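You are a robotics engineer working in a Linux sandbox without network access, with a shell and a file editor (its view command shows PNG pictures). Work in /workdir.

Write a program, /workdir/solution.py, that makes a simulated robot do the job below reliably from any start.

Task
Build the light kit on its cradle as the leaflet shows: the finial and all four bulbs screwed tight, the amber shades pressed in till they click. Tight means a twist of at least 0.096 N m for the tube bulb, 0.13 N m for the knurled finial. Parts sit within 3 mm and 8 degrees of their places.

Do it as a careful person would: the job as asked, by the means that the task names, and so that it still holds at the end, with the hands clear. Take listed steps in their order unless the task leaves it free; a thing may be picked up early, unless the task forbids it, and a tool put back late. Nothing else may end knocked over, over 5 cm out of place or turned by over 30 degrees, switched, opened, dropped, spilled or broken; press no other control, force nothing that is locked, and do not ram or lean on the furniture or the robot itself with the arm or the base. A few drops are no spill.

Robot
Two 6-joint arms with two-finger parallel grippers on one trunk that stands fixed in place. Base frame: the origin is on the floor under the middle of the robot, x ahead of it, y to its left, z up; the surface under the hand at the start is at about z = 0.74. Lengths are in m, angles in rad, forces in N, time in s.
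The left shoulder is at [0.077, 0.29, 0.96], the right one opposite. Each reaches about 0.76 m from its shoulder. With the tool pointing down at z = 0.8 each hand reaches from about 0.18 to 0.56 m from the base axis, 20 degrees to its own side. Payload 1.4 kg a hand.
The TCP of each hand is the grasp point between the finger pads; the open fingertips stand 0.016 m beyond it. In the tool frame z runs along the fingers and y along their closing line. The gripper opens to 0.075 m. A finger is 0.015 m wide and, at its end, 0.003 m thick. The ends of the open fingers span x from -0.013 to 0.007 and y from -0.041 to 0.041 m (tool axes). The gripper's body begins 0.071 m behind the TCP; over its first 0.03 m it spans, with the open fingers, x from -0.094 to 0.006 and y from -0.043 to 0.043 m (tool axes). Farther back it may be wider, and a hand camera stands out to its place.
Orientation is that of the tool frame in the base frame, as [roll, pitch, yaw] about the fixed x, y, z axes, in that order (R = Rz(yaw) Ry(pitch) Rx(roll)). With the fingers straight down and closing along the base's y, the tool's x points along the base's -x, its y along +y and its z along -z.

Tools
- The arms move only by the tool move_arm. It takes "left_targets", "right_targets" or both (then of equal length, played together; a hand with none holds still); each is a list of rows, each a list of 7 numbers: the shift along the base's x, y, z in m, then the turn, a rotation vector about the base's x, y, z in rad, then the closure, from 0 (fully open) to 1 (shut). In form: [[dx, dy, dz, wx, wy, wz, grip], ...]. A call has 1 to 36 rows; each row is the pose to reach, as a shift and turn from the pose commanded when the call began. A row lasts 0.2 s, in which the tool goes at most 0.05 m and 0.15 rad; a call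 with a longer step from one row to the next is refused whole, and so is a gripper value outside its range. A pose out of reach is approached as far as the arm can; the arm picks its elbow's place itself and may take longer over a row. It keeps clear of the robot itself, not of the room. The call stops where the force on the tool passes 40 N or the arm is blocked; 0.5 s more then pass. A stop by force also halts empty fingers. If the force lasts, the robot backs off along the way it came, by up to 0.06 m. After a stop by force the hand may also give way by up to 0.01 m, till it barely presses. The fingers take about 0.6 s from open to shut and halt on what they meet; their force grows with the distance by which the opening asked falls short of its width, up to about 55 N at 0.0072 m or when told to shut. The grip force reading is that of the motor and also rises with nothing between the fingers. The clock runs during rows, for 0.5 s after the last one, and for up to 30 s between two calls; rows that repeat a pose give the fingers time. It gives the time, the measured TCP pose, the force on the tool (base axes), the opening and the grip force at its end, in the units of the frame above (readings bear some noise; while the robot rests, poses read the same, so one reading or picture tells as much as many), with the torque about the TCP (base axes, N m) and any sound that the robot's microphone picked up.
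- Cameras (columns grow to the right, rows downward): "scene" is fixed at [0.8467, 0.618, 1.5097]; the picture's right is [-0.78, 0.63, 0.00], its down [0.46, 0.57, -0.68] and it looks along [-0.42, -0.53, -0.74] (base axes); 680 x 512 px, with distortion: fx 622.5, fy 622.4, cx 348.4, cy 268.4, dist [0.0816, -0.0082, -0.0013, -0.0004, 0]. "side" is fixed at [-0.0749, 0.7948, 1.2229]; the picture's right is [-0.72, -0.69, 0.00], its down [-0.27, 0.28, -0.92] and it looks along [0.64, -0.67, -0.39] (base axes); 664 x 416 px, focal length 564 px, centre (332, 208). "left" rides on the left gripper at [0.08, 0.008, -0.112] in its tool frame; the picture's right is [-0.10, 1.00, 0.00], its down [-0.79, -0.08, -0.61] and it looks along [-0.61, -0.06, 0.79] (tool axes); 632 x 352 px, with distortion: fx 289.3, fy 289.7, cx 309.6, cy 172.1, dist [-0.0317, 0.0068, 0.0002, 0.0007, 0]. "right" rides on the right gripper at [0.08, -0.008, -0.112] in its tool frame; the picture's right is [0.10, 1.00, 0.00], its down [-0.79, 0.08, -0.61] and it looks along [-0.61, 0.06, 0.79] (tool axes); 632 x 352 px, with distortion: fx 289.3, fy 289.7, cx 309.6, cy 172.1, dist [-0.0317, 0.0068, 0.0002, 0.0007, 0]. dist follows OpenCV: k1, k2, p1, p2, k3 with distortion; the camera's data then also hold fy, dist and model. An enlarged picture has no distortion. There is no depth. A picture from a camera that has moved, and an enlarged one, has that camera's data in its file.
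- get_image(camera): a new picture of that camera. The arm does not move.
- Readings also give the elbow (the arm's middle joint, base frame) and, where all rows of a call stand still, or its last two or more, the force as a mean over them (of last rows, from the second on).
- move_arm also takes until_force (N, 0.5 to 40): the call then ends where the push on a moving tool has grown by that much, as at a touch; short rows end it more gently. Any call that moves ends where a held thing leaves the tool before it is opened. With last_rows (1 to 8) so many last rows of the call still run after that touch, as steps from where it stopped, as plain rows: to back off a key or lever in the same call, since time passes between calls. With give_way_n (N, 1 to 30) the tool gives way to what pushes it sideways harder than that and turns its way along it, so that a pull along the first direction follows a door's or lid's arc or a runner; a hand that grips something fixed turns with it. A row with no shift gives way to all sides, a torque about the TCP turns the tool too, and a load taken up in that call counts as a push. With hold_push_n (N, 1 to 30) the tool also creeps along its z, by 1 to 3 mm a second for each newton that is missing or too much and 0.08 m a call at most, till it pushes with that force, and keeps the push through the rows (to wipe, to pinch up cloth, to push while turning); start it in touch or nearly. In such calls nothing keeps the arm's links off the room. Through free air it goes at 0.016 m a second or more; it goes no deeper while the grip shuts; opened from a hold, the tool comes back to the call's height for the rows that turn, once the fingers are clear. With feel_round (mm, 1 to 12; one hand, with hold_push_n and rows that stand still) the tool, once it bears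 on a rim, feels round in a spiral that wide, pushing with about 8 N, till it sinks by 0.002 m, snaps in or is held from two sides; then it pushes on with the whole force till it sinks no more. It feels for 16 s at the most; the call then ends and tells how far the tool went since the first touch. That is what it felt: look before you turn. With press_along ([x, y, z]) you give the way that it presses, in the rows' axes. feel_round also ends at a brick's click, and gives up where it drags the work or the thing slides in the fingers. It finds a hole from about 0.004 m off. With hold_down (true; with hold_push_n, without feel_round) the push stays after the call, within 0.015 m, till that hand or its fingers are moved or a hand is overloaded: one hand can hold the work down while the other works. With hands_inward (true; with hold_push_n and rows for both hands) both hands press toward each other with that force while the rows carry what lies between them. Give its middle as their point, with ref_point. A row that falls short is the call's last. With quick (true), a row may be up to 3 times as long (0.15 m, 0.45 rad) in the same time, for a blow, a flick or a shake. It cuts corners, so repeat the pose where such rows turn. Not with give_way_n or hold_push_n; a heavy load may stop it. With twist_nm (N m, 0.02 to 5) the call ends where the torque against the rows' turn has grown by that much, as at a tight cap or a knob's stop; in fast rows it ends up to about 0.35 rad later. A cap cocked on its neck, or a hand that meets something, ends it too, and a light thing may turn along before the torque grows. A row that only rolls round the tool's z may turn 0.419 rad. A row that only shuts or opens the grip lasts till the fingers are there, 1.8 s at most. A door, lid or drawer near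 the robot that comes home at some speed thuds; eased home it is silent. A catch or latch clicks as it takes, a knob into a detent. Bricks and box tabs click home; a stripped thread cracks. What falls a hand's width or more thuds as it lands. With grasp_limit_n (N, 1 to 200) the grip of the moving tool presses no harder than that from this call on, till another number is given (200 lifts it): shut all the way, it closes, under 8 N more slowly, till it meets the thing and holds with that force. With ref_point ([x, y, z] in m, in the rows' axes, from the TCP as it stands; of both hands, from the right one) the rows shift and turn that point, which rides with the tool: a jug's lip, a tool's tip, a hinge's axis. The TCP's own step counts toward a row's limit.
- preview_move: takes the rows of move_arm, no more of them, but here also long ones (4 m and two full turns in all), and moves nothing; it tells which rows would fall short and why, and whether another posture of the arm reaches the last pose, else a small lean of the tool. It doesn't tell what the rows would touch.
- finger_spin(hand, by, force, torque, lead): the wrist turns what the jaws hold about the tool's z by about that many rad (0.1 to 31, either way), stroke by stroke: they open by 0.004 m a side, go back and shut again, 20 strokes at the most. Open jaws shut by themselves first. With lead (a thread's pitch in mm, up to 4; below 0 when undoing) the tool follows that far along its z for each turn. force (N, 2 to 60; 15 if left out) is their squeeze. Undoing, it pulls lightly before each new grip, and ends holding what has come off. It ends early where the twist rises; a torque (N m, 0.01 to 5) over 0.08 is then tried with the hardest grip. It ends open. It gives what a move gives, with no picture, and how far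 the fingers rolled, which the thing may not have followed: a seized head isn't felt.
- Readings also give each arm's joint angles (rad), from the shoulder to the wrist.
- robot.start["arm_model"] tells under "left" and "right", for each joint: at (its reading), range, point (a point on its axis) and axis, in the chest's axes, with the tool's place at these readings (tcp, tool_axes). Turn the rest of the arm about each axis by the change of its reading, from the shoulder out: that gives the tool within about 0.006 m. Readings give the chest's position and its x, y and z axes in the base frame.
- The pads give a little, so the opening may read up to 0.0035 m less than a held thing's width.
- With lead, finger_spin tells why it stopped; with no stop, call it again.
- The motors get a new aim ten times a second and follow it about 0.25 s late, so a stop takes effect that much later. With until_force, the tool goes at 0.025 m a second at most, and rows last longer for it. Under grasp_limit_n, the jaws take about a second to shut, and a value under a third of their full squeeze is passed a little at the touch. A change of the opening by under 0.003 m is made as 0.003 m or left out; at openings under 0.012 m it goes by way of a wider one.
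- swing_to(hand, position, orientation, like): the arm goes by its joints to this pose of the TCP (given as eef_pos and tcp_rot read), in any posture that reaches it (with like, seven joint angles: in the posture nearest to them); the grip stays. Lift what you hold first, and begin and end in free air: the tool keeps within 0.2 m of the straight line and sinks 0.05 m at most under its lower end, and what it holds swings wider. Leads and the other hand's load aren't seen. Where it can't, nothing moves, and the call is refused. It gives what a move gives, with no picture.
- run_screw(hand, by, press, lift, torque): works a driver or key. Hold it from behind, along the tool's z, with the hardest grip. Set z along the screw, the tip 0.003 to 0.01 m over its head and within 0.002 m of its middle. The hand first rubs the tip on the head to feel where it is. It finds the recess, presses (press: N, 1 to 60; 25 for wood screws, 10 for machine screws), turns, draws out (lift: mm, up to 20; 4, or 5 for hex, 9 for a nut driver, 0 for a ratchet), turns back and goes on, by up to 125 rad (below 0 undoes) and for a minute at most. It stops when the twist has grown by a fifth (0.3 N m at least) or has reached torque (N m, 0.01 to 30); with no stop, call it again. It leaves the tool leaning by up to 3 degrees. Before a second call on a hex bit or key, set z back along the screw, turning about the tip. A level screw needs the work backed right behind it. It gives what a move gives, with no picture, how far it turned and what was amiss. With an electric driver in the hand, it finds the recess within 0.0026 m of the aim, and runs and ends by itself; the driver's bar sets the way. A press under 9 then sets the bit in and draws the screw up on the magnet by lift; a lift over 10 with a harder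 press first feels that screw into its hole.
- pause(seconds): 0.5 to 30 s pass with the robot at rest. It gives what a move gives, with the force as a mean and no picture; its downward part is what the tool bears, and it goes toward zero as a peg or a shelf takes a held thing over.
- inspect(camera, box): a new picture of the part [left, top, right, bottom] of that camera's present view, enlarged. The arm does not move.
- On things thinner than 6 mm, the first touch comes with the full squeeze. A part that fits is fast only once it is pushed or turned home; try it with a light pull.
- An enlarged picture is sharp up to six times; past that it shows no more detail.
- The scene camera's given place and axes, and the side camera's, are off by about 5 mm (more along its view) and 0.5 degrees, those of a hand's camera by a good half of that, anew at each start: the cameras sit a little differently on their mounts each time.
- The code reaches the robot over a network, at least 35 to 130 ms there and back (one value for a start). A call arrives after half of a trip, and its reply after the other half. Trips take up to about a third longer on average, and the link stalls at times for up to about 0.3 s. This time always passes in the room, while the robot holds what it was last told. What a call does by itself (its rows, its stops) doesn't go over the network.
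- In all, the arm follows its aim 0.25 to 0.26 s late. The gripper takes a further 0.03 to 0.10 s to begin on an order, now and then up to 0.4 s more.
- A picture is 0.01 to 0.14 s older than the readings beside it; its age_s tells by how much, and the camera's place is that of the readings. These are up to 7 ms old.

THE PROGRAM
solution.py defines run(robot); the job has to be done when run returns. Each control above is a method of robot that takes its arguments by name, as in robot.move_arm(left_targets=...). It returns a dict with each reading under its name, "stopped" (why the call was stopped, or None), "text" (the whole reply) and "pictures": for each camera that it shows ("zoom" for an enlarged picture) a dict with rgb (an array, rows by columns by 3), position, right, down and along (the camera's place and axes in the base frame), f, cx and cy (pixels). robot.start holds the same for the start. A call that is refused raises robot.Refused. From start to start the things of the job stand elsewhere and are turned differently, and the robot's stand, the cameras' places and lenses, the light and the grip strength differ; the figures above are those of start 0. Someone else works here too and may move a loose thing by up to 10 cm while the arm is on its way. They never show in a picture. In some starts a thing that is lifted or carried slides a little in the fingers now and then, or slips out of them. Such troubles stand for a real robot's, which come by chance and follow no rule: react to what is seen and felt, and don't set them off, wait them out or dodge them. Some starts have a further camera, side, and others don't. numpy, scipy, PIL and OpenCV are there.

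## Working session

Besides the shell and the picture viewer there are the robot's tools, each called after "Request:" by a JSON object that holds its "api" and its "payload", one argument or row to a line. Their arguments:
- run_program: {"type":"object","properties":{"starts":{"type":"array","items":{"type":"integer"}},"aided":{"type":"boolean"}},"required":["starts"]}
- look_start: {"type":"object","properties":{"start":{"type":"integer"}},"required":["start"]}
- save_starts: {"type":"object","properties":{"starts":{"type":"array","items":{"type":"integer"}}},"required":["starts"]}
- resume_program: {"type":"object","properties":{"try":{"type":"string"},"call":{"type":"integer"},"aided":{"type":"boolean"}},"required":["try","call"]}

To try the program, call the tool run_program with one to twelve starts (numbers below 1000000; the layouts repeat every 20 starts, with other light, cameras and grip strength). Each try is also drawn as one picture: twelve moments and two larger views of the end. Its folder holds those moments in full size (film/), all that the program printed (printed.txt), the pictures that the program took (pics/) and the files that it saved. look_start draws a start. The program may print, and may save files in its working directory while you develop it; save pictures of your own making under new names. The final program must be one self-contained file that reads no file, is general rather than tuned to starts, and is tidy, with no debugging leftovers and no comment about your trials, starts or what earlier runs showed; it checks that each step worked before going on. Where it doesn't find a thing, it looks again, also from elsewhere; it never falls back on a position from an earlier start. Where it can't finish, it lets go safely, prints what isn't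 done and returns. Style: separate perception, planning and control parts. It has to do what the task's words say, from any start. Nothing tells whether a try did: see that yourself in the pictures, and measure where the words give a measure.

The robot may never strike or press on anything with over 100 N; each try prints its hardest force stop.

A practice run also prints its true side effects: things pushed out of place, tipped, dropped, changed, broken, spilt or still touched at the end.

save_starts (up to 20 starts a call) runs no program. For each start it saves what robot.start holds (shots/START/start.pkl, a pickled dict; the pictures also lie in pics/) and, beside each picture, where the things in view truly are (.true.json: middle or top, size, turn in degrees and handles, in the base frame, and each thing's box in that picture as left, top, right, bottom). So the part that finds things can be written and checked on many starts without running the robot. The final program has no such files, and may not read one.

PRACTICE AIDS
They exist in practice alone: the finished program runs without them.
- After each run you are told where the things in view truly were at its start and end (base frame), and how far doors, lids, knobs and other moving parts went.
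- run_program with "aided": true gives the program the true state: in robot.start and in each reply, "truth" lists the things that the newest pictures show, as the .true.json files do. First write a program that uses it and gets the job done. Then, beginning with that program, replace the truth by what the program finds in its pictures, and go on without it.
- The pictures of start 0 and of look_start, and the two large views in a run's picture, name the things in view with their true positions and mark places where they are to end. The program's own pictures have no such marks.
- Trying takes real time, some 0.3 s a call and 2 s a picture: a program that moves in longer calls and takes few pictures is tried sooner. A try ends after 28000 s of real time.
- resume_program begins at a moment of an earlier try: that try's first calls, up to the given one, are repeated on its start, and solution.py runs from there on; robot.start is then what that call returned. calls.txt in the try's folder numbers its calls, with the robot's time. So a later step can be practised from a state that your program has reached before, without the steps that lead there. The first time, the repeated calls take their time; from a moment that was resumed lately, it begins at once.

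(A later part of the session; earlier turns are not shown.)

```bash
cd /workdir && cat dev/s1_base.py dev/s2_models.py
```

```text
"""Builds the four-lamp light kit on its cradle.

Order of the leaflet: centre cap, neck, finial, shade cups, sleeves, bulbs, shades.

The file has these parts: geometry, models of the things, perception, planning,
control, and the job itself. Lengths are in m and angles in rad, unless a name
or a docstring says mm or degrees. A pose is a 4 x 4 matrix.
"""
import functools
import itertools
from dataclasses import dataclass

import cv2
import numpy as np
from scipy.linalg import block_diag
from scipy.spatial import ConvexHull
from scipy.spatial.transform import Rotation

# ============================================================================
# Geometry
# ============================================================================

MM = 0.001
DEG = np.pi / 180
UP = np.array([0.0, 0.0, 1.0])


def norm(v):
    return np.linalg.norm(v, axis=-1)


def unit(v):
    return v / np.maximum(norm(v), 1e-12)[..., None]


def turn(rotvec):
    return Rotation.from_rotvec(rotvec).as_matrix()


def rotvec(R):
    return Rotation.from_matrix(R).as_rotvec()


def pose(R=np.eye(3), p=(0, 0, 0)):
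    T = np.zeros(np.broadcast_shapes(np.shape(R)[:-2], np.shape(p)[:-1]) + (4, 4))
    T[..., :3, :3], T[..., :3, 3], T[..., 3, 3] = R, p, 1
    return T


def inv(T):
    return pose(T[:3, :3].T, -T[:3, :3].T @ T[:3, 3])


def carry(T, points):
    """The points as pose T places them; a stack of poses gives a stack of results."""
    points = np.asarray(points)
    origin = T[..., :3, 3] if points.ndim == 1 else T[..., None, :3, 3]
    return points @ np.swapaxes(T[..., :3, :3], -1, -2) + origin


def shifted(T, by):
    return pose(T[..., :3, :3], T[..., :3, 3] + by)


def moved(T, twist):
    """T shifted by twist[:3] and turned about its own origin by twist[3:]."""
    return pose(turn(twist[3:]) @ T[:3, :3], T[:3, 3] + twist[:3])


def gap(A, B):
    """The twist that takes pose A to pose B."""
    return np.r_[B[:3, 3] - A[:3, 3], rotvec(B[:3, :3] @ A[:3, :3].T)]


def hinge(point, by):
    """The motion that turns about a point by a rotation vector."""
    R = turn(by)
    return pose(R, point - R @ point)


def between(a, b):
    """The shortest rotation vector that takes direction a to direction b."""
    axis = np.cross(a, b)
    return unit(axis) * np.arctan2(norm(axis), a @ b)


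def angle_about(axis, a, b):
    """The angle by which direction a has to turn about an axis to face like b."""
    return np.arctan2((axis * np.cross(a, b)).sum(-1), (a * b).sum(-1) - (a * axis).sum(-1) * (b * axis).sum(-1))


def tilt_of(T):
    return np.arccos(np.clip(T[..., 2, 2], -1, 1))


def twist_map(R, origin):
    """Turns a twist about `origin`, given in the axes R, into one about the world's origin."""
    return np.block([[R, np.cross(origin, R.T).T], [np.zeros((3, 3)), R]])


def nearest_rotation(M):
    u, _, vt = np.linalg.svd(M)
    return u @ vt


def hand_axes(yaw, lean):
    """Tool axes with a level closing line; the fingers lean from straight down toward yaw."""
    return turn(np.multiply.outer(yaw, UP)) @ turn([0, -lean, 0]) @ np.diag([-1.0, 1.0, -1.0])


# ============================================================================
# Models of the things
# ============================================================================

COLOURS = {name: np.array(rgb, float) for name, rgb in dict(
    cream=(235, 230, 185), white=(240, 240, 228), black=(50, 50, 45), brass=(225, 175, 65),
    wood=(165, 115, 60), amber=(200, 125, 40), board=(62, 86, 115), table=(235, 208, 145),
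    hole=(70, 65, 45), grey=(170, 165, 145), rim=(330, 260, 90)).items()}


class Shape:
    """A solid of revolution about z.

    Each row is (radius, height, colour) in mm; the rows go from below up the
    outside, and a row's colour holds until the next row. A clear shape lets light
    through, a shiny one mirrors its surroundings, and a rounded one has no creases.
    """

    def __init__(self, *rows, clear=False, shiny=False, rounded=False, ends_alike=False):
        self.clear, self.shiny, self.ends_alike = clear, shiny, ends_alike
        self.paint = np.array([COLOURS[row[2]] for row in rows[:-1]])
        profile = np.array([row[:2] for row in rows], float) * MM
        self.r, self.z = profile.T
        step = np.diff(profile, axis=0)
        self.normal = unit(step[:, ::-1] * (1, -1))
        self.rise = np.where(np.abs(step[:, 1]) < 1e-5, 1e-5, step[:, 1])
        self.slope = step[:, 0] / self.rise
        self.radius, self.height = self.r.max(), self.z.max()
        self.flat = self.height < self.radius
        before, after = np.roll(self.normal, 1, axis=0), self.normal
        self.crease = ((before * after).sum(1) < np.cos(36 * DEG)) & (not rounded) | \
                      (np.roll(self.paint, 1, axis=0) != self.paint).any(1)

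    def lowest(self, at):
        """The height of its lowest point at a pose, or at each of a stack of poses."""
        upward = at[..., 2, 2, None]
        return at[..., 2, 3] + (self.z * upward - self.r * np.sqrt(np.maximum(1 - upward ** 2, 0))).min(-1)

    def resting(self, spot, tilt, direction=0.0):
        """Its pose with its middle over a spot on the ground, and its top tilted toward a direction."""
        axes = turn(direction * UP) @ turn([0, tilt, 0])
        return pose(axes, spot - axes[:, 2] * (1, 1, 0) * self.height / 2 - UP * self.lowest(pose(axes)))

    def contour(self, eye, spacing):
        """Points and tangents of the outline and the creases, as seen from the point eye."""
        far, bearing = np.hypot(*eye[:2]), np.arctan2(eye[1], eye[0])
        out = []
        for i, (nr, nz) in enumerate(self.normal):
            r, z = self.r[i], self.z[i]
            if r > MM:
                count = max(10, int(2 * np.pi * r / spacing))
                a = np.arange(count) * 2 * np.pi / count
                seen = [n[0] * (far * np.cos(a) - r) + n[1] * (eye[2] - z) > 0 for n in self.normal[[i - 1, i]]]
                a = a[seen[0] | seen[1] if self.crease[i] else seen[0] ^ seen[1]] + bearing
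                c, s = np.cos(a), np.sin(a)
                out.append(np.c_[r * c, r * s, z + 0 * a, -s, c, 0 * a, i + 0 * a])
            grazing = (r - nz * (eye[2] - z) / nr) / far if nr > 0.05 else 2
            if abs(grazing) < 1:
                dr, dz = self.r[i + 1] - r, self.z[i + 1] - z
                count = max(1, round(np.hypot(dr, dz) / spacing))
                f = (np.arange(count) + 0.5) / count
                for a in bearing + np.arccos(grazing) * np.array([-1, 1]):
                    way = np.array([dr * np.cos(a), dr * np.sin(a), dz])
                    points = (r * np.cos(a), r * np.sin(a), z) + f[:, None] * way
                    out.append(np.c_[points, np.tile(unit(way), (count, 1)), i + f])
        out = np.vstack(out)
        self.last = out[:, 6]  # DEV
        return out[:, :3], out[:, 3:6]

    def crossings(self, eye, rays):
        """Distance at which each ray enters through each band of the profile (inf: it doesn't)."""
        r_eye = self.r[:-1] + self.slope * (eye[2] - self.z[:-1])
        widen = rays[:, 2:] * self.slope
        a = (rays[:, :2] ** 2).sum(1)[:, None] - widen ** 2
        b = (rays[:, :2] @ eye[:2])[:, None] - r_eye * widen
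        disc = b * b - a * (eye[:2] @ eye[:2] - r_eye ** 2)
        t = (-b - np.sign(self.rise) * np.sqrt(np.abs(disc))) / a
        share = (eye[2] + t * rays[:, 2:] - self.z[:-1]) / self.rise
        return np.where((disc > 0) & (share >= 0) & (share <= 1) & (t > 0), t, np.inf)


SHAPES = dict(
    cap=Shape((4.5, 0, "cream"), (28, 0, "grey"), (28, 8, "cream"), (23, 12.3, "cream"), (12, 13.8, "cream"),
              (4.5, 14, "hole"), (4.5, 0, None)),
    neck=Shape((4.5, 0, "black"), (9, 0, "black"), (9, 22, "black"), (4.5, 22, "black"), (4.5, 0, None),
               ends_alike=True),
    finial=Shape((0, 0, "brass"), (9.2, 0, "brass"), (11, 2.5, "brass"), (11, 14, "brass"), (9.5, 17, "brass"),
                 (5, 20, "brass"), (6.2, 24, "brass"), (3.9, 29.1, "brass"), (0, 30.9, None),
                 shiny=True, rounded=True),
    cup=Shape((10.9, 0, "brass"), (29, 0, "brass"), (29, 12.8, "brass"), (27.6, 12.8, "brass"), (27.6, 2, "brass"),
              (10.9, 2, "brass"), (10.9, 0, None)),
    sleeve=Shape((10.7, 0, "white"), (13, 0, "white"), (13, 34, "white"), (10.7, 34, "grey"), (10.7, 0, None),
                 ends_alike=True),
    bulb=Shape((0, 0, "grey"), (7, 0, "grey"), (7, 14, "white"), (9.6, 18.5, "white"), (14.5, 25.5, "white"),
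               (16, 31.4, "white"), (16, 62.2, "white"), (14.5, 69.2, "white"), (9.2, 74.6, "white"),
               (5, 76.2, "white"), (0, 76.4, None)),
    shade=Shape((24.2, 0, "amber"), (25.3, 0, "amber"), (25.3, 11.5, "amber"), (29.4, 21.5, "amber"),
                (29.4, 100, "rim"), (26.5, 100, "amber"), (26.5, 21.5, "amber"), (24.2, 11.5, "amber"),
                (24.2, 0, None), clear=True),
    holder=Shape((7.7, 0, "wood"), (14, 0, "wood"), (14, 18, "wood"), (7.7, 18, "wood"), (7.7, 0, None)),
    peg=Shape((0, 0, "wood"), (8.8, 0, "wood"), (8.8, 7, "wood"), (0, 7, None)),
    pin=Shape((0, 0, "wood"), (3.7, 0, "wood"), (3.7, 9, "wood"), (0, 9, None)),
    body=Shape((0, 0, "cream"), (57, 0, "cream"), (57, 3.8, "cream"), (56, 5, "cream"), (56, 32, "cream"),
               (53, 42, "cream"), (47.7, 46.5, "cream"), (42, 49.8, "cream"), (25, 51.5, "cream"), (0, 52, None)),
    stud=Shape((0, 52, "brass"), (3.9, 52, "brass"), (3.9, 95.8, "brass"), (1.7, 97.5, "brass"), (0, 97.5, None), rounded=True),
    socket=Shape((0, 0, "wood"), (12, 0, "wood"), (12, 42, "cream"), (21, 42, "grey"), (21, 46, "cream"),
                 (10, 46, "black"), (10, 81.6, "black"), (8.9, 83.8, "black"), (7.8, 83.8, "brass"),
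                 (7.8, 65.5, "brass"), (0, 65.5, None)),
)
PARTS = dict(cap=1, neck=1, finial=1, cup=4, sleeve=4, bulb=4, shade=4)
STANDS = dict(bulb="holder", sleeve="peg", neck="pin")      # what keeps a part upright on the board
HOLDER_FLOOR = 3 * MM

# The kit's own frame lies on the board under the stud; x points away from the board's lettering.
SOCKET_SPOTS = 0.105 * np.sqrt(0.5) * np.array([[1, -1, 0], [1, 1, 0], [-1, -1, 0], [-1, 1, 0]])
BOARD = np.array([[-0.195, -0.359], [0.124, -0.359], [0.124, 0.359], [-0.195, 0.359]])
GROUND = BOARD.min(0) - (0.025, 0.05), BOARD.max(0) + (0.015, 0.08)    # free table; the leaflet stands behind it
TABLE = -9 * MM

# A finger, in tool axes, with y counted outward from its gripping face.
FINGER_BLOCKS = [np.array(block) * MM for block in (
    [(x, y, z) for x, z, thick in ((7, 16, 3), (-9, 16, 3), (7, -16, 9), (-36, -16, 9)) for y in (0, thick)],
    [(x, y, z) for x, z, thick in ((7, -16, 9), (-36, -16, 9), (7, -52, 25), (-70, -52, 25),
                                   (7, -70, 26), (-94, -70, 26)) for y in (0, thick)])]
FINGERTIPS = np.array([(7, 0, 16), (-9, 0, 16)]) * MM       # the corners at its end
PALM_BLOCK = np.array(list(itertools.product((-94, 7), (-50, 50), (-101, -63)))) * MM
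# Its straight edges that the hand camera sees: two ends, and a point on the finger's side of the edge.
FINGER_EDGES = np.array([[(5.6, 3.67, 10.2), (5.7, 7.82, -12.5), (0, 2, -10)],
                         [(5.9, 10.8, -19.6), (5.7, 23.5, -49.5), (0, 5, -30)],
                         [(-7.8, -0.28, 12.7), (-41.4, 1.31, -24.2), (0, 4, -20)],
                         [(6.51, 0.87, 13.7), (6.65, 2.43, 14.34), (0, 2, 0)]]) * MM


def on_finger(points, side, opening):
    return points * (1, side, 1) + (0, side * opening / 2, 0)


class Linkage:
    """The six joints of an arm, in the base frame: a swing, three parallel hinges, and two at the wrist."""
    JOINTS = [0, 1, 3, 4, 5, 6]
    WEIGHTS = (15.0, 10.0, 4.0, 8.0)    # N: upper arm, forearm, wrist, hand
    STIFFNESS = np.array([80.0, 80.0, 80.0, 10.0, 10.0, 10.0])  # N m per rad

    def __init__(self, model, chest):
        self.rest, self.range = (np.array(model[key], float)[self.JOINTS] for key in ("at", "range"))
        self.points = carry(chest, np.array(model["point"])[self.JOINTS])
        self.axes = unit(np.array(model["axis"], float)[self.JOINTS]) @ chest[:3, :3].T
        self.home = chest @ pose(nearest_rotation(np.array(model["tool_axes"]).T), model["tcp"])
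        self.wrist = self.points[5] + self.axes[5] * ((self.points[4] - self.points[5]) @ self.axes[5])

    def forward(self, angles):
        """The tool's pose, and a point and the direction of each joint's axis."""
        T, points, axes = np.eye(4), [], []
        for point, axis, angle in zip(self.points, self.axes, angles - self.rest):
            points.append(carry(T, point))
            axes.append(T[:3, :3] @ axis)
            T = T @ hinge(point, axis * angle)
        return T @ self.home, np.array(points), np.array(axes)

    def loads(self, angles):
        """The torque that the arm's own weight puts on each joint."""
        tool, p, axes = self.forward(angles)
        centres = np.array([(p[1] + p[2]) / 2, (p[2] + p[3]) / 2, p[4], carry(tool, (-0.044, 0, -0.11))])
        moments = np.cross(centres - p[:, None], -UP) * np.array(self.WEIGHTS)[:, None]
        borne = np.array([1, 2, 3, 5]) >= np.arange(6)[:, None]
        return ((moments * borne[..., None]).sum(1) * axes).sum(1)

    def torques(self, angles, force):
        """The torque that a force on the tool puts on each joint."""
        tool, p, axes = self.forward(angles)
        return (np.cross(tool[:3, 3] - p, force) * axes).sum(1)

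    def inverse(self, tools):
        """Joint angles for a stack of tool poses, and how far the elbow is bent (0: out of reach)."""
        p, a = self.points, self.axes
        motion = tools @ inv(self.home)
        swing = angle_about(a[0], self.wrist - p[0], carry(motion, self.wrist) - p[0])
        motion = hinge(p[0], -swing[:, None] * a[0]) @ motion
        finger_way = motion[:, :3, :3] @ a[5]
        pitch = angle_about(a[1], a[5], finger_way)
        tilt = turn(pitch[:, None] * a[1])
        side = angle_about(tilt @ a[4], tilt @ a[5], finger_way)
        roll = angle_about(finger_way, tilt @ a[4], motion[:, :3, :3] @ a[4])
        span = carry(motion, self.wrist) - tilt @ (self.wrist - p[3]) - p[1]
        upper, fore = p[2] - p[1], p[3] - p[2]
        bend = np.arccos(np.clip((norm(span) ** 2 - upper @ upper - fore @ fore) / (2 * norm(upper) * norm(fore)), -1, 1))
        elbow = bend - angle_about(a[1], upper, fore)
        lift = angle_about(a[1], upper + turn(elbow[:, None] * a[1]) @ fore, span)
        return self.rest + np.c_[swing, lift, elbow, pitch - lift - elbow, side, roll], bend
```

```bash
cd /workdir && cat dev/s3_vision.py
```

```text
# ============================================================================
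# Perception: pictures and outlines
# ============================================================================


class View:
    """One picture with its lens; `pose` is that of the camera (x right, y down, z along)."""

    def __init__(self, picture):
        self.rgb = np.asarray(picture["rgb"], np.float32)
        self.smooth = cv2.GaussianBlur(self.rgb, (0, 0), 0.8)
        self.size = np.array(self.rgb.shape[1::-1])
        self.f = np.array([picture["f"], picture.get("fy") or picture["f"]])
        self.centre = np.array([picture["cx"], picture["cy"]]) - 0.5
        dist = picture.get("dist")
        self.dist = np.zeros(5) if dist is None else np.asarray(dist, float)
        axes = np.array([picture["right"], picture["down"], picture["along"]], float).T
        self.pose = pose(nearest_rotation(axes), picture["position"])

    @property
    def eye(self):
        return self.pose[:3, 3]

    def local(self, points):
        return (points - self.eye) @ self.pose[:3, :3]

    def project(self, points):
        """Pixels of points; what lies behind or far beside the camera falls far outside."""
        p = self.local(np.asarray(points))
        x, y = np.clip(p[..., 0] / np.maximum(p[..., 2], 1e-6), -2, 2), np.clip(p[..., 1] / np.maximum(p[..., 2], 1e-6), -2, 2)
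        k1, k2, p1, p2, k3 = self.dist
        r2 = x * x + y * y
        scale = 1 + r2 * (k1 + r2 * (k2 + r2 * k3))
        return np.stack([x * scale + 2 * p1 * x * y + p2 * (r2 + 2 * x * x),
                         y * scale + 2 * p2 * x * y + p1 * (r2 + 2 * y * y)], -1) * self.f + self.centre

    def rays(self, pixels):
        flat = ((np.asarray(pixels, float) - self.centre) / self.f).reshape(-1, 1, 2)
        if self.dist.any():
            flat = cv2.undistortPoints(flat, np.eye(3), self.dist)
        return unit(np.c_[flat[:, 0], np.ones(len(flat))]) @ self.pose[:3, :3].T

    def inside(self, pixels, margin=3):
        return ((pixels > margin) & (pixels < self.size - 1 - margin)).all(-1)

    def colours(self, pixels):
        """Interpolated colours at an array of pixels (rows x columns x 2)."""
        return cv2.remap(self.smooth, pixels.astype(np.float32), None, cv2.INTER_LINEAR,
                         borderMode=cv2.BORDER_REPLICATE)

    def pull(self, points, normals):
        """How many pixels each point goes along its picture normal per metre along the base's axes."""
        base = self.project(points)
        return np.stack([((self.project(points + 1e-5 * axis) - base) * normals).sum(1) / 1e-5
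                         for axis in np.eye(3)], 1)


class Solid:
    """A shape at a pose."""

    def __init__(self, kind, at):
        self.kind, self.shape, self.pose = kind, SHAPES[kind], at

    @property
    def foot(self):
        return self.pose[:3, 3]

    @property
    def axis(self):
        return self.pose[:3, 2]

    @property
    def middle(self):
        return self.foot + self.axis * self.shape.height / 2

    @property
    def upright(self):
        return self.axis[2] > 0.99

    @property
    def plumb(self):
        """Whether it is upright or upside down."""
        return abs(self.axis[2]) > 0.99

    @property
    def bound(self):
        return np.hypot(self.shape.radius, self.shape.height / 2)

    @property
    def points(self):
        """Points on the rings of its profile."""
        around = np.arange(16) * np.pi / 8
        return carry(self.pose, np.vstack([np.c_[r * np.cos(around), r * np.sin(around), z + 0 * around]
                                           for r, z in zip(self.shape.r, self.shape.z)]))

    def contour(self, view, spacing):
        """Outline points and tangents, about `spacing` pixels apart."""
        step = spacing * norm(self.middle - view.eye) / view.f[0]
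        points, tangents = self.shape.contour(carry(inv(self.pose), view.eye), step)
        return carry(self.pose, points), tangents @ self.pose[:3, :3].T

    def trace(self, eye, rays):
        """Where rays enter the solid: their indices, distances (per band) and the colours met first."""
        to_middle = self.middle - eye
        near = np.flatnonzero(to_middle @ to_middle - np.maximum(rays @ to_middle, 0) ** 2 < self.bound ** 2)
        start, ways = carry(inv(self.pose), eye), rays[near] @ self.pose[:3, :3]
        t = self.shape.crossings(start, ways)
        hit = np.isfinite(t).any(1)
        near, ways, t = near[hit], ways[hit], t[hit]
        band = t.argmin(1)
        outward = unit((start + ways * t.min(1)[:, None]) * (1, 1, 0))
        normal = self.shape.normal[band]
        facing_up = normal[:, 0] * (outward @ self.pose[2, :3]) + normal[:, 1] * self.pose[2, 2]
        return near, t, self.shape.paint[band] * (0.62 + 0.38 * facing_up)[:, None]


class Board:
    """The blue board that carries the cradle; its pose is that of the kit."""
    kind = "board"

    def __init__(self, at):
        self.pose = at

    def contour(self, view, spacing):
        points, tangents = [], []
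        for a, b in zip(BOARD, np.roll(BOARD, -1, axis=0)):
            share = np.linspace(0.02, 0.98, int(norm(b - a) / 0.012))[:, None]
            points.append(np.c_[a + share * (b - a), 0 * share])
            tangents.append(np.tile(np.r_[unit(b - a), 0], (len(share), 1)))
        return carry(self.pose, np.vstack(points)), np.vstack(tangents) @ self.pose[:3, :3].T

    def covers(self, points, margin=0.0):
        local = carry(inv(self.pose), points)[..., :2]
        return ((local > BOARD.min(0) - margin) & (local < BOARD.max(0) + margin)).all(-1)

    def level(self, spots):
        """The height of what lies under some spots."""
        return np.where(self.covers(spots), 0, TABLE)


def ground_points(eye, rays, board):
    """Where rays meet the level of the board."""
    return eye + rays * (board.pose[2, 3] - eye[2]) / np.minimum(rays[:, 2:], -1e-6)


def paint_rays(eye, rays, solids, board):
    """Distance to the first opaque solid, the colour to expect, and how sure that is, from -2 to 2."""
    ground = ground_points(eye, rays, board)
    colour = np.where(board.covers(ground)[:, None], COLOURS["board"], COLOURS["table"])
    sure = np.select([board.covers(ground), board.covers(ground, 0.02)], [2, 1], -2)
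    depth = np.full(len(rays), np.inf)
    for solid in sorted(solids, key=lambda s: s.shape.clear):
        index, t, paint = solid.trace(eye, rays)
        if solid.shape.clear:
            kept = 0.5 ** (t < depth[index, None]).sum(1)[:, None]
            colour[index] = colour[index] * kept + (paint + COLOURS["amber"]) / 2 * (1 - kept)
            sure[index] = np.minimum(sure[index], 1)
        else:
            front = t.min(1, initial=np.inf) < depth[index]
            index = index[front]
            depth[index], colour[index], sure[index] = t[front].min(1, initial=np.inf), paint[front], not solid.shape.shiny
    return depth, colour, sure


def hand_cover(tool, opening, margin=1.5 * MM):
    """A function that tells which points a hand at pose `tool` hides from a view."""
    blocks = [PALM_BLOCK] + [on_finger(b, side, opening) for b in FINGER_BLOCKS for side in (-1, 1)]
    faces = [ConvexHull(block).equations for block in blocks]

    def hidden(view, points):
        eye, points = carry(inv(tool), view.eye), carry(inv(tool), points)
        covered = np.zeros(len(points), bool)
        for face in faces:
            outside, rate = face[:, :3] @ eye + face[:, 3] - margin, (points - eye) @ face[:, :3].T
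            t = -outside / np.where(rate == 0, 1e-12, rate)
            covered |= np.where(rate < 0, t, 0).max(1) < np.where(rate >= 0, t, 1).min(1).clip(max=1)
        return covered

    return hidden


@dataclass
class Outline:
    """Visible edge points of some bodies in one view."""
    owner: np.ndarray       # index of the body
    points: np.ndarray
    pixels: np.ndarray
    normals: np.ndarray     # in the picture
    before: np.ndarray      # expected colour on the side from which the normal comes
    step: np.ndarray        # expected change of colour along the normal
    known: np.ndarray       # whether that change can be foreseen

    def __getitem__(self, keep):
        return Outline(*(value[keep] for value in vars(self).values()))

    def __len__(self):
        return len(self.owner)


def predict_outline(view, bodies, solids, board, hidden=None, spacing=6.0, margin=3):
    """The edges of `bodies` that neither `solids` nor the function `hidden` cover up."""
    owner, points, tangents = [np.zeros(0, int)], [np.zeros((0, 3))], [np.zeros((0, 3))]
    tags = [np.zeros(0)]  # DEV
    for index, body in enumerate(bodies):
        if isinstance(body, Solid):
            reach = 1.5 * body.bound * view.f[0] / max(view.local(body.middle)[2], 0.01)
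            if not view.inside(view.project(body.middle), margin - reach):
                continue
        p, t = body.contour(view, spacing)
        owner.append(np.full(len(p), index))
        points.append(p)
        tangents.append(t)
        tags.append(body.shape.last if isinstance(body, Solid) else np.zeros(len(p)))  # DEV
    owner, points, tangents = np.concatenate(owner), np.vstack(points), np.vstack(tangents)
    pixels = view.project(points)
    along = (view.project(points + 1e-4 * tangents) - pixels) * norm(points - view.eye)[:, None] / (1e-4 * view.f[0])
    keep = view.inside(pixels, margin) & (norm(along) > 0.15)
    if hidden is not None:
        keep[keep] = ~hidden(view, points[keep])
    owner, points, pixels, normals = owner[keep], points[keep], pixels[keep], unit(along[keep])[:, ::-1] * (1, -1)
    if not len(owner):
        return Outline(owner, points, pixels, normals, points, points, owner > 0)
    rays = view.rays(np.vstack([pixels, pixels - 1.5 * normals, pixels + 1.5 * normals]))
    depth, colour, sure = (x.reshape(3, len(owner), *x.shape[1:]) for x in paint_rays(view.eye, rays, solids, board))
    outline = Outline(owner, points, pixels, normals, colour[1], colour[2] - colour[1], sure[1] + sure[2] >= 2)
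    good = (depth[0] > norm(points - view.eye) - 2 * MM) & (norm(outline.step) > 35)
    predict_outline.tags = np.concatenate(tags)[keep][good]  # DEV
    return outline[good]


def finger_outline(view, tool, opening):
    """The straight edges of the dark fingers of a hand at pose `tool`."""
    points, tangents, within = [], [], []
    for side, (index, count) in itertools.product((-1, 1), enumerate((12, 14, 16 * (opening > 0.04), 3))):
        a, b, inner = carry(tool, on_finger(FINGER_EDGES[index], side, opening))
        points += list(np.linspace(a, b, count))
        tangents += [unit(b - a)] * count
        within += [inner] * count
    points, count = np.array(points), len(points)
    pixels = view.project(points)
    normals = unit(view.project(points + 1e-4 * np.array(tangents)) - pixels)[:, ::-1] * (1, -1)
    normals *= np.sign(((pixels - view.project(within)) * normals).sum(1))[:, None]
    outline = Outline(np.zeros(count, int), points, pixels, normals, *np.ones((2, count, 3)), np.ones(count, bool))
    return outline[view.inside(pixels)]


def edge_strength(view, outline, reach):
    """How like the expected edge the picture is at whole-pixel offsets -reach..reach along the normals."""
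    offsets = np.arange(-reach - 1, reach + 2)
    line = outline.pixels[:, None] + offsets[:, None] * outline.normals[:, None]
    side = 1.5 * (outline.normals[:, ::-1] * (-1, 1))[:, None]
    colours = (view.colours(line - side) + view.colours(line) + view.colours(line + side)) / 3
    change = (colours[:, 2:] - colours[:, :-2]) / 2
    signed = (change * unit(outline.step)[:, None]).sum(2)
    return np.where(outline.known[:, None], signed - 0.5 * np.sqrt(np.maximum(norm(change) ** 2 - signed ** 2, 0)),
                    0.7 * norm(change))


def find_edges(view, outline, reach):
    """Offset along the normal to the best edge within each point's reach, and a weight from 0 (none) to 1."""
    widest = int(np.ceil(reach.max()))
    strength = edge_strength(view, outline, widest + 1)
    before, here, after = strength[:, :-2], strength[:, 1:-1], strength[:, 2:]
    offsets = np.arange(-widest, widest + 1)
    share = np.abs(offsets) / np.ceil(reach)[:, None]
    merit = ((here >= before) & (here > after) & (share <= 1)) * np.sqrt(np.maximum(here, 0)) * np.exp(-share ** 2)
    best = np.arange(len(outline)), merit.argmax(1)
    a, b, c = before[best], here[best], after[best]
    offset = offsets[best[1]] + np.clip(0.5 * (a - c) / np.minimum(a - 2 * b + c, -1e-6), -0.5, 0.5)
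    return offset, np.clip((b - 2.5) / 6, 0, 1) * (merit[best] > 0)


def best_shift(view, outline, doubt):
    """The shift in the picture that lays the outline best on edges; `doubt` is the shift's covariance in pixels.

    A shift far beyond that doubt is taken only where it is much better.
    """
    gx, gy = (cv2.Sobel(view.smooth, cv2.CV_32F, *d, scale=1 / 8) for d in ((1, 0), (0, 1)))
    reach = 2 * int(np.clip(1.5 * np.sqrt(doubt.diagonal().max()), 30, 80))
    stride = reach // 30
    pad = ((reach, reach), (reach, reach), (0, 0))
    gx, gy = (np.pad(cv2.blur(g, (stride + 1, stride + 1)) * (stride + 1) ** 0.5, pad) for g in (gx, gy))
    total = 0
    for k in np.linspace(0, len(outline) - 1, min(len(outline), 400)).astype(int):
        u, v = np.round(outline.pixels[k]).astype(int)
        window = np.s_[v:v + 2 * reach + 1:stride, u:u + 2 * reach + 1:stride]
        change = gx[window] * outline.normals[k, 0] + gy[window] * outline.normals[k, 1]
        total = total + np.clip(change @ unit(outline.step[k]) if outline.known[k] else 0.5 * norm(change), -4, 8)
    shifts = np.stack(np.meshgrid(*[np.arange(-reach, reach + 1, stride)] * 2), -1).reshape(-1, 2)
    unlikely = ((shifts @ np.linalg.inv(doubt + np.eye(2) * stride ** 2)) * shifts).sum(1)
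    return shifts[np.argmax(total.ravel() * np.maximum(np.exp(-unlikely / 30), 0.6))]


def pixel_rays(view):
    """The rays of every second pixel, and a function that spreads a value for each of them over the picture."""
    pixels = np.stack(np.meshgrid(*(np.arange(0, size, 2) for size in view.size)), -1)
    return view.rays(pixels.reshape(-1, 2)), lambda values: cv2.resize(
        np.float32(values).reshape(pixels.shape[:2]), view.size.tolist())


def open_parts(view, solids, hidden):
    """A picture that is 1 where neither the solids nor the function `hidden` fill the view, else 0."""
    rays, picture = pixel_rays(view)
    filled = hidden(view, view.eye + 0.25 * rays)
    for solid in solids:
        filled[solid.trace(view.eye, rays)[0]] = True
    return cv2.erode(picture(~filled), np.ones((5, 5)))


def strange_parts(view, board, mask):
    """A picture that is 1 where the hue is not that of the board, or of the table beside it, else 0."""
    rays, picture = pixel_rays(view)
    ground = ground_points(view.eye, rays, board)
    on_board, near_board = (picture(board.covers(ground, margin)) > 0.5 for margin in (0, 0.02))
    hue = np.log(view.smooth + 10)
    hue -= hue.mean(2, keepdims=True)
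    strange = np.ones(mask.shape, np.float32)
    for zone in (on_board, ~on_board):
        if len(usual := hue[zone & near_board & (mask > 0.5)]):
            strange[zone] = np.clip(norm(hue[zone] - np.median(usual, 0)) / 0.1 - 1, 0, 1)
    return cv2.morphologyEx(strange, cv2.MORPH_OPEN, np.ones((5, 5)))


class Patch:
    """The pixels of a view that show neither the ground nor a known thing."""

    def __init__(self, view, board, mask):
        pixels = np.argwhere(mask[::6, ::6] > 0.5)[:, ::-1] * 6
        strange = strange_parts(view, board, mask)[pixels[:, 1], pixels[:, 0]]
        self.eye, self.rays, self.gain = view.eye, view.rays(pixels), (2 * strange - 1) / (strange.sum() + 50)

    def share(self, solid, motions):
        """How much of it a solid covers after each of a stack of motions, less the ground that it covers."""
        return np.array([self.gain[Solid(solid.kind, at).trace(self.eye, self.rays)[0]].sum() for at in motions @ solid.pose])


def climb(guess, level, sigma, sizes, merit):
    """The solid near a guess that a function of (solid, motions, size of the search) rates highest.

    It is sought at random in rounds of some sizes. It rests on a level, or may stay over that if `sigma` lets it rise.
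    """
    chance = np.random.default_rng(0)
    for size in sizes:
        twists = size * sigma * np.vstack([np.zeros(6), chance.normal(size=(150, 6))])
        motions = shifted(hinge(guess.middle, twists[:, 3:]), twists[:, :3])
        found = guess.shape.lowest(motions @ guess.pose) - level
        kept = np.maximum(found, 0) * (sigma[2] > 0)
        motions = shifted(motions, np.outer(kept - found, UP))
        guess = Solid(guess.kind, motions[np.argmax(merit(guess, motions, size) - 3 * kept)] @ guess.pose)
    return guess


def sample(picture, pixels):
    return cv2.remap(picture, pixels.astype(np.float32), None, cv2.INTER_NEAREST)


def likeness(view, outline, motions, blur, mask=None):
    """How like the outline the picture is, up to 1, after each of a stack of motions.

    Colours are compared `blur` pixels to either side of it, and only where `mask` is 1.
    """
    if not len(outline):
        return np.zeros(len(motions))
    pixels = view.project(carry(motions, outline.points))
    before, after = (view.colours(pixels + side * blur * outline.normals) for side in (-1, 1))
    signed, size = ((after - before) * unit(outline.step)).sum(2), norm(after - before)
    tint = np.log((before + after + 40) / (2 * outline.before + outline.step + 40))
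    shade = tint.mean(2)
    alike = np.exp(-(shade / 0.7) ** 2 - (norm(tint - shade[..., None]) / 0.45) ** 2)
    merit = np.where(outline.known, (2 * signed - size) * np.where(2 * signed > size, alike, 1), 0.5 * size) / (size + 20)
    seen = view.inside(pixels) * 1.0
    if mask is not None:
        seen *= sample(mask, pixels)
    return (np.maximum(merit, -0.3) * seen).sum(1) / (0.7 * seen.sum(1) + 0.3 * len(outline) + 10)


def sharpness(view, outline, motions, blur, clear):
    """How many points of the outline lie on edges of any brightness after each of a stack of motions; and of how many.

    Edges count more where the hue changes (toward amber, into a `clear` thing) and where the motions move them.
    """
    if not len(outline):
        return 0, 0
    pixels = view.project(carry(motions, outline.points))
    across, along = blur * outline.normals, blur * outline.normals[:, ::-1] * (1, -1)
    before, after, left, right = (view.colours(pixels + offset) for offset in (-across, across, -along, along))
    tint, expected = np.log((after + 15) / (before + 15)), np.log1p(outline.step / (outline.before + 15))
    if clear:
        hue = np.maximum(0.7 * (tint[..., 0] - tint[..., 2]) * np.sign(expected[:, 0] - expected[:, 2]), 0)
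    else:
        hue = norm(tint - tint.mean(2, keepdims=True)) + 0.04
    size = norm(after - before)
    merit = np.maximum(size - 2 * norm(right - left), 0) / (size + 15) * (0.2 + 0.8 * hue / (hue + 0.08))
    travel = pixels - pixels.mean(0)
    moving = np.abs((travel * outline.normals).sum(2)).sum(0) / (norm(travel).sum(0) + 1e-9)
    crowding = np.maximum(1 - norm(outline.pixels[:, None] - outline.pixels) / 4, 0).sum(1)
    weight = view.inside(pixels) * (0.3 + 0.7 * moving) / crowding
    return (merit * weight).sum(1), weight.sum(1)


def grid(low, high, step):
    """Spots on the ground that fill a rectangle."""
    x, y = (np.arange(a + step / 2, b, step) for a, b in zip(low, high))
    return np.stack(np.meshgrid(x, y, 0.0), -1).reshape(-1, 3)


def shifts_within(reach, step):
    """A stack of level shifts."""
    return pose(p=grid([-reach - step / 2] * 2, [reach + step / 2] * 2, step))


def rest_poses(kind, fallen):
    """The poses in which a kind of part can be found over the origin; only the upright one unless it has fallen."""
    shape, upright = SHAPES[kind], pose(p=UP * HOLDER_FLOOR * (kind == "bulb"))
    directions = range(96, 270 if shape.ends_alike else 456, 12)
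    lying = [shape.resting(0 * UP, np.pi / 2, a * DEG) for a in directions]
    return [upright] + fallen * (lying + [shape.resting(0 * UP, np.pi)] * (kind in ("cap", "cup", "shade")))


def scan(view, mask, strange, kind, rests, region, ground):
    """Poses within a rectangle, and how well the view shows a thing of some kind in each.

    The thing has to stand out in the picture `strange`. The function `ground` tells the height under spots.
    """
    tile, step = 0.06, (2.5 if len(rests) == 1 or SHAPES[kind].radius < 0.015 else 4) * MM
    poses, scores, offsets = [np.eye(4)[None]], [[0]], grid([-tile / 2] * 2, [tile / 2] * 2, step)
    for centre, level, rest in itertools.product(grid(region[0], np.add(region[1], tile / 2), tile), (0, TABLE), rests):
        solid = Solid(kind, shifted(rest, centre + UP * level))
        shifts = offsets[(ground(centre + offsets) == level) & ((centre + offsets)[:, :2] < region[1]).all(1)]
        if not len(shifts) or not view.inside(view.project(solid.middle), -60):
            continue
        body = view.project(shifts[:, None] + solid.middle + 0.8 * (solid.points[::5] - solid.middle))
        filling = sample(strange * mask, body).sum(1) / (0.7 * sample(mask, body).sum(1) + 0.1 * body.shape[1])
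        shifts, filling = shifts[filling > 0.5], np.minimum(filling[filling > 0.5], 1)
        if len(shifts):
            under = Board(pose(p=centre + (0, 10 * (level < 0), 0)))
            outline = predict_outline(view, [solid], [solid], under, spacing=1200 * step, margin=-40)
            outline.known[:] = True
            poses.append(shifted(solid.pose, shifts))
            scores.append(filling * likeness(view, outline, pose(p=shifts), 600 * step, mask))
    return np.vstack(poses), np.concatenate(scores)


class Guesses:
    """The results of scans of one view for some kinds of parts."""

    def __init__(self, scans):
        self.kinds = np.array([kind for kind, (_, scores) in scans.items() for _ in scores[scores > 0.1]], str)
        self.poses = np.vstack([np.zeros((0, 4, 4))] + [poses[scores > 0.1] for poses, scores in scans.values()])
        self.scores = np.concatenate([[]] + [scores[scores > 0.1] for _, scores in scans.values()])
        self.radii, heights = np.reshape([(SHAPES[kind].radius, SHAPES[kind].height) for kind in self.kinds], (-1, 2)).T
        self.middles = self.poses[:, :3, 3] + self.poses[:, :3, 2] * heights[:, None] / 2
        self.bounds = np.hypot(self.radii, heights / 2)

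    def like(self, solid):
        return (self.kinds == solid.kind) & (norm(self.middles - solid.middle) < 1.2 * self.radii) & \
            (self.poses[:, :3, 2] @ solid.axis > 0.8)

    def drop(self, solid):
        self.scores[self.like(solid)] = 0

    def explain(self, view, mask):
        """Weakens the guesses whose middles lie where a mask is 0."""
        columns, rows = np.clip(view.project(self.middles), 0, view.size - 1).astype(int).T
        self.scores *= 0.3 + 0.7 * mask[rows, columns]

    def rivals(self, view, kinds):
        """The best guess of some kinds, followed by other good ones for the same patch of the view."""
        scores, rivals = self.scores * np.isin(self.kinds, kinds), []
        if scores.max(initial=0) > 0.1:
            best, least = scores.argmax(), 0.6 * scores.max()
            apart = norm(np.cross(self.middles - view.eye, unit(self.middles[best] - view.eye)))
            scores[apart > 0.5 * (self.bounds + self.bounds[best])] = 0
            while len(rivals) < 5 and scores.max() > least:
                rivals.append(Solid(str(self.kinds[scores.argmax()]), self.poses[scores.argmax()]))
                scores[self.like(rivals[-1])] = 0
        return rivals
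```

```bash
cd /workdir && cat dev/s6_control.py
```

```text
# ============================================================================
# Control
# ============================================================================


class Setback(Exception):
    """A step went wrong in a way that another attempt may mend."""


class Hand:
    """Moves one hand to true poses in the kit's frame."""
    FREE = np.zeros(3)
    ROWS = 24       # in one call, so that it turns by less than half a turn

    def __init__(self, robot, scene, name):
        self.robot, self.scene, self.name, self.arm = robot, scene, name, scene.arms[name]
        self.closure, self.reply = 0.0, robot.start
        self.part = None                # what it carries
        self.load = self.FREE           # the force on the tool for which the present command allows
        self.shortfall = np.zeros(6)    # how much further it was told to go than it went

    @property
    def pose(self):
        return self.arm.tool.pose

    @property
    def twist(self):
        """The torque, in N m, with which the hand turns something clockwise as seen from above."""
        return self.reply[self.name + "_ft_torque"][2]

    @property
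    def heard(self):
        return str(self.reply.get("heard", ""))

    def send(self, shifts, **options):
        """Plays rows of six numbers with the present grip; tells why they were stopped, or None."""
        rows, before = [[*map(float, shift), self.closure] for shift in shifts], self.arm.joints.reading
        self.reply = self.robot.move_arm(**{self.name + "_targets": rows}, **options)
        self.scene.read(self.reply)
        self.shortfall = self.shortfall + shifts[-1] - gap(before, self.arm.joints.reading)
        stop = self.reply["stopped"] or ("out of reach" if "out of reach" in self.reply["text"] else None)
        DEV.moved(self, rows, options)  # DEV
        if stop:
            self.load, self.shortfall = self.FREE, np.zeros(6)
        if self.part and ("left the tool" in (stop or "") or self.arm.opening < self.part.shape.radius / 2):
            raise Setback(f"the {self.part.kind} left the fingers")
        return stop

    def follow(self, poses, loads=None, **options):
        """Goes through poses, one a row, bearing a force at each; tells why it was stopped, or None."""
        loads = np.broadcast_to(self.FREE if loads is None else loads, (len(poses), 3))
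        poses = within_limits(self.arm, poses)
        commands = short_steps(self.arm.commands_for(np.concatenate([[self.pose], poses]), np.vstack([self.load, loads])))
        self.load = loads[-1]
        for first in range(0, len(commands) - 1, self.ROWS):
            stop = self.send([gap(commands[first], T) for T in commands[first + 1:first + 1 + self.ROWS]], **options)
            if stop:
                return stop
        return None

    def glide(self, goal, **options):
        """Goes straight to a pose."""
        return self.follow(pace([self.pose, goal], 0.015, 0.1), **options)

    def travel(self, goal):
        """Goes to a pose over everything that stands in between."""
        points, relief = hand_points(self.arm.opening), Relief(self.scene.without(self.part), 15 * MM)
        relief.top = np.maximum(relief.top, max((SHAPES[kind].height for kind in self.scene.missing()), default=TABLE))
        if self.part:
            points = np.vstack([points, carry(inv(self.pose), self.part.points)])
            route = plan_carrying(self.arm, self.part, goal, points, relief)
        else:
            route = plan_route(self.arm, self.pose, goal, points, relief)
        stop = self.follow(pace(route, 0.03, 0.12))
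        if stop:
            raise Setback(f"the {self.name} hand was {stop}")

    def settle(self, goal, sideways, upward):
        """Corrects the soft arm's place till it is near enough to a pose; fails if something is in its way."""
        self.shortfall = np.zeros(6)
        for _ in range(6):
            error = gap(self.pose, goal)
            if norm(error[:2]) < sideways and abs(error[2]) < upward and norm(error[3:5]) < 1.2 * DEG:
                return
            if norm(self.shortfall[:3]) > 30 * MM:
                break
            self.glide(goal)
        error = gap(self.pose, goal)
        DEV.say('unsettled', error * 1000, self.shortfall * 1000)  # DEV
        if norm(error[:2]) > sideways + 2 * MM or abs(error[2]) > max(upward + 3 * MM, 2.7 * upward):
            self.ease()
            raise Setback(f"the {self.name} hand doesn't get to its place")

    def ease(self):
        """Takes back the part of its last commands that the hand couldn't follow."""
        rows = 1 + int(max(norm(self.shortfall[:3]) / 0.03, norm(self.shortfall[3:]) / 0.1))
        self.send(np.outer(np.arange(1, rows + 1) / rows, -self.shortfall))
        self.shortfall = np.zeros(6)

    def lower(self, goal):
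        """Goes down to a pose, or till the hand meets something."""
        for _ in range(4):
            height, self.shortfall = self.pose[2, 3], np.zeros(6)
            if not self.glide(goal, until_force=4) and self.shortfall[2] < -3 * MM:
                self.shortfall *= (0, 0, 0.7, 0, 0, 0)
                self.ease()
            if self.pose[2, 3] < goal[2, 3] + 7 * MM or self.pose[2, 3] > height - MM:
                return

    def drag(self, touch, way):
        """Goes down toward a pose, bears lightly on what it meets, and draws that along."""
        self.settle(shifted(touch, UP * 17 * MM), MM, 3 * MM)
        self.lower(shifted(touch, -UP * 8 * MM))
        self.follow(pace([self.pose, shifted(self.pose, way + 5 * MM * unit(way))], 0.006, 0.1), 4 * UP)
        self.glide(shifted(self.pose, UP * 40 * MM))

    def press(self, force):
        """Pushes down on what it holds, up to a force in N, and lets up again, without leaving its place.

        The push leans a little with the fingers, which spares the soft wrist.
        """
        outward = unit((self.pose[:3, 3] - self.arm.shoulder) * (1, 1, 0))
        way = UP - 0.45 * (self.pose[:3, 2] @ outward) * outward
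        levels = np.arange(force, 0, -0.5)
        commands = self.arm.commands_for(np.array([self.pose] * len(levels)), np.outer(levels, way))
        peak = next(level for level, T in zip(levels, commands) if norm(gap(commands[-1], T)[:3]) < 0.19)
        shares = np.r_[np.linspace(0, 1, 14)[1:], 1, np.linspace(1, 0, 10)]
        DEV.say('press', peak)  # DEV
        self.follow(np.array([self.pose] * len(shares)), np.outer(shares * peak, way))

    def screw_poses(self, place, angles):
        """The poses that follow the thread of a place clockwise by some angles."""
        drops = np.outer(angles * THREADS[place.kind][0] / (2 * np.pi), UP)
        return shifted(hinge(place.foot, -np.outer(angles, UP)) @ self.pose, -drops)

    def turn_screw(self, place, last_yaw, push=0.0):
        """Turns what it holds clockwise as far as a yaw, pushing with some N; tells whether it met resistance."""
        angle = yaw_of(self.pose) - last_yaw
        poses = self.screw_poses(place, np.linspace(0, angle, 2 + int(abs(angle) / 0.125))[1:])
        stop = self.follow(poses, push * UP, twist_nm=0.14)
        if push and not stop:
            self.follow(self.pose[None])
        return bool(stop) or self.twist > 0.14

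    def tighten(self, place, last_yaw):
        """Turns on in small steps till the twist is well over what is tight; gives the highest twist felt."""
        highest = 0
        for _ in range(14):
            if highest > THREADS[place.kind][1] + 0.2 or yaw_of(self.pose) < last_yaw - 5 * DEG:
                break
            self.follow(self.screw_poses(place, np.array([3, 3]) * DEG))
            highest = max(highest, self.twist)
            print('%.2f' % self.twist, end=' ')  # DEV
        return highest

    def set_opening(self, width):
        """Sets the opening for the next move."""
        self.closure = float(np.clip(1 - width / 0.075, 0, 1))

    def open(self, width):
        self.part = None
        self.set_opening(width)
        self.send(np.zeros((1, 6)))

    def holds(self, kind):
        """Whether the opening is that of fingers shut on a part of some kind."""
        return self.closure == 1 and -7 * MM < self.arm.opening - 2 * SHAPES[kind].radius < 2 * MM

    def squeeze(self, kind):
        self.closure = 1.0
        self.send(np.zeros((1, 6)), grasp_limit_n=GRIPS[kind].force)
        if not self.holds(kind):
            raise Setback(f"the fingers missed the {kind}")
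```

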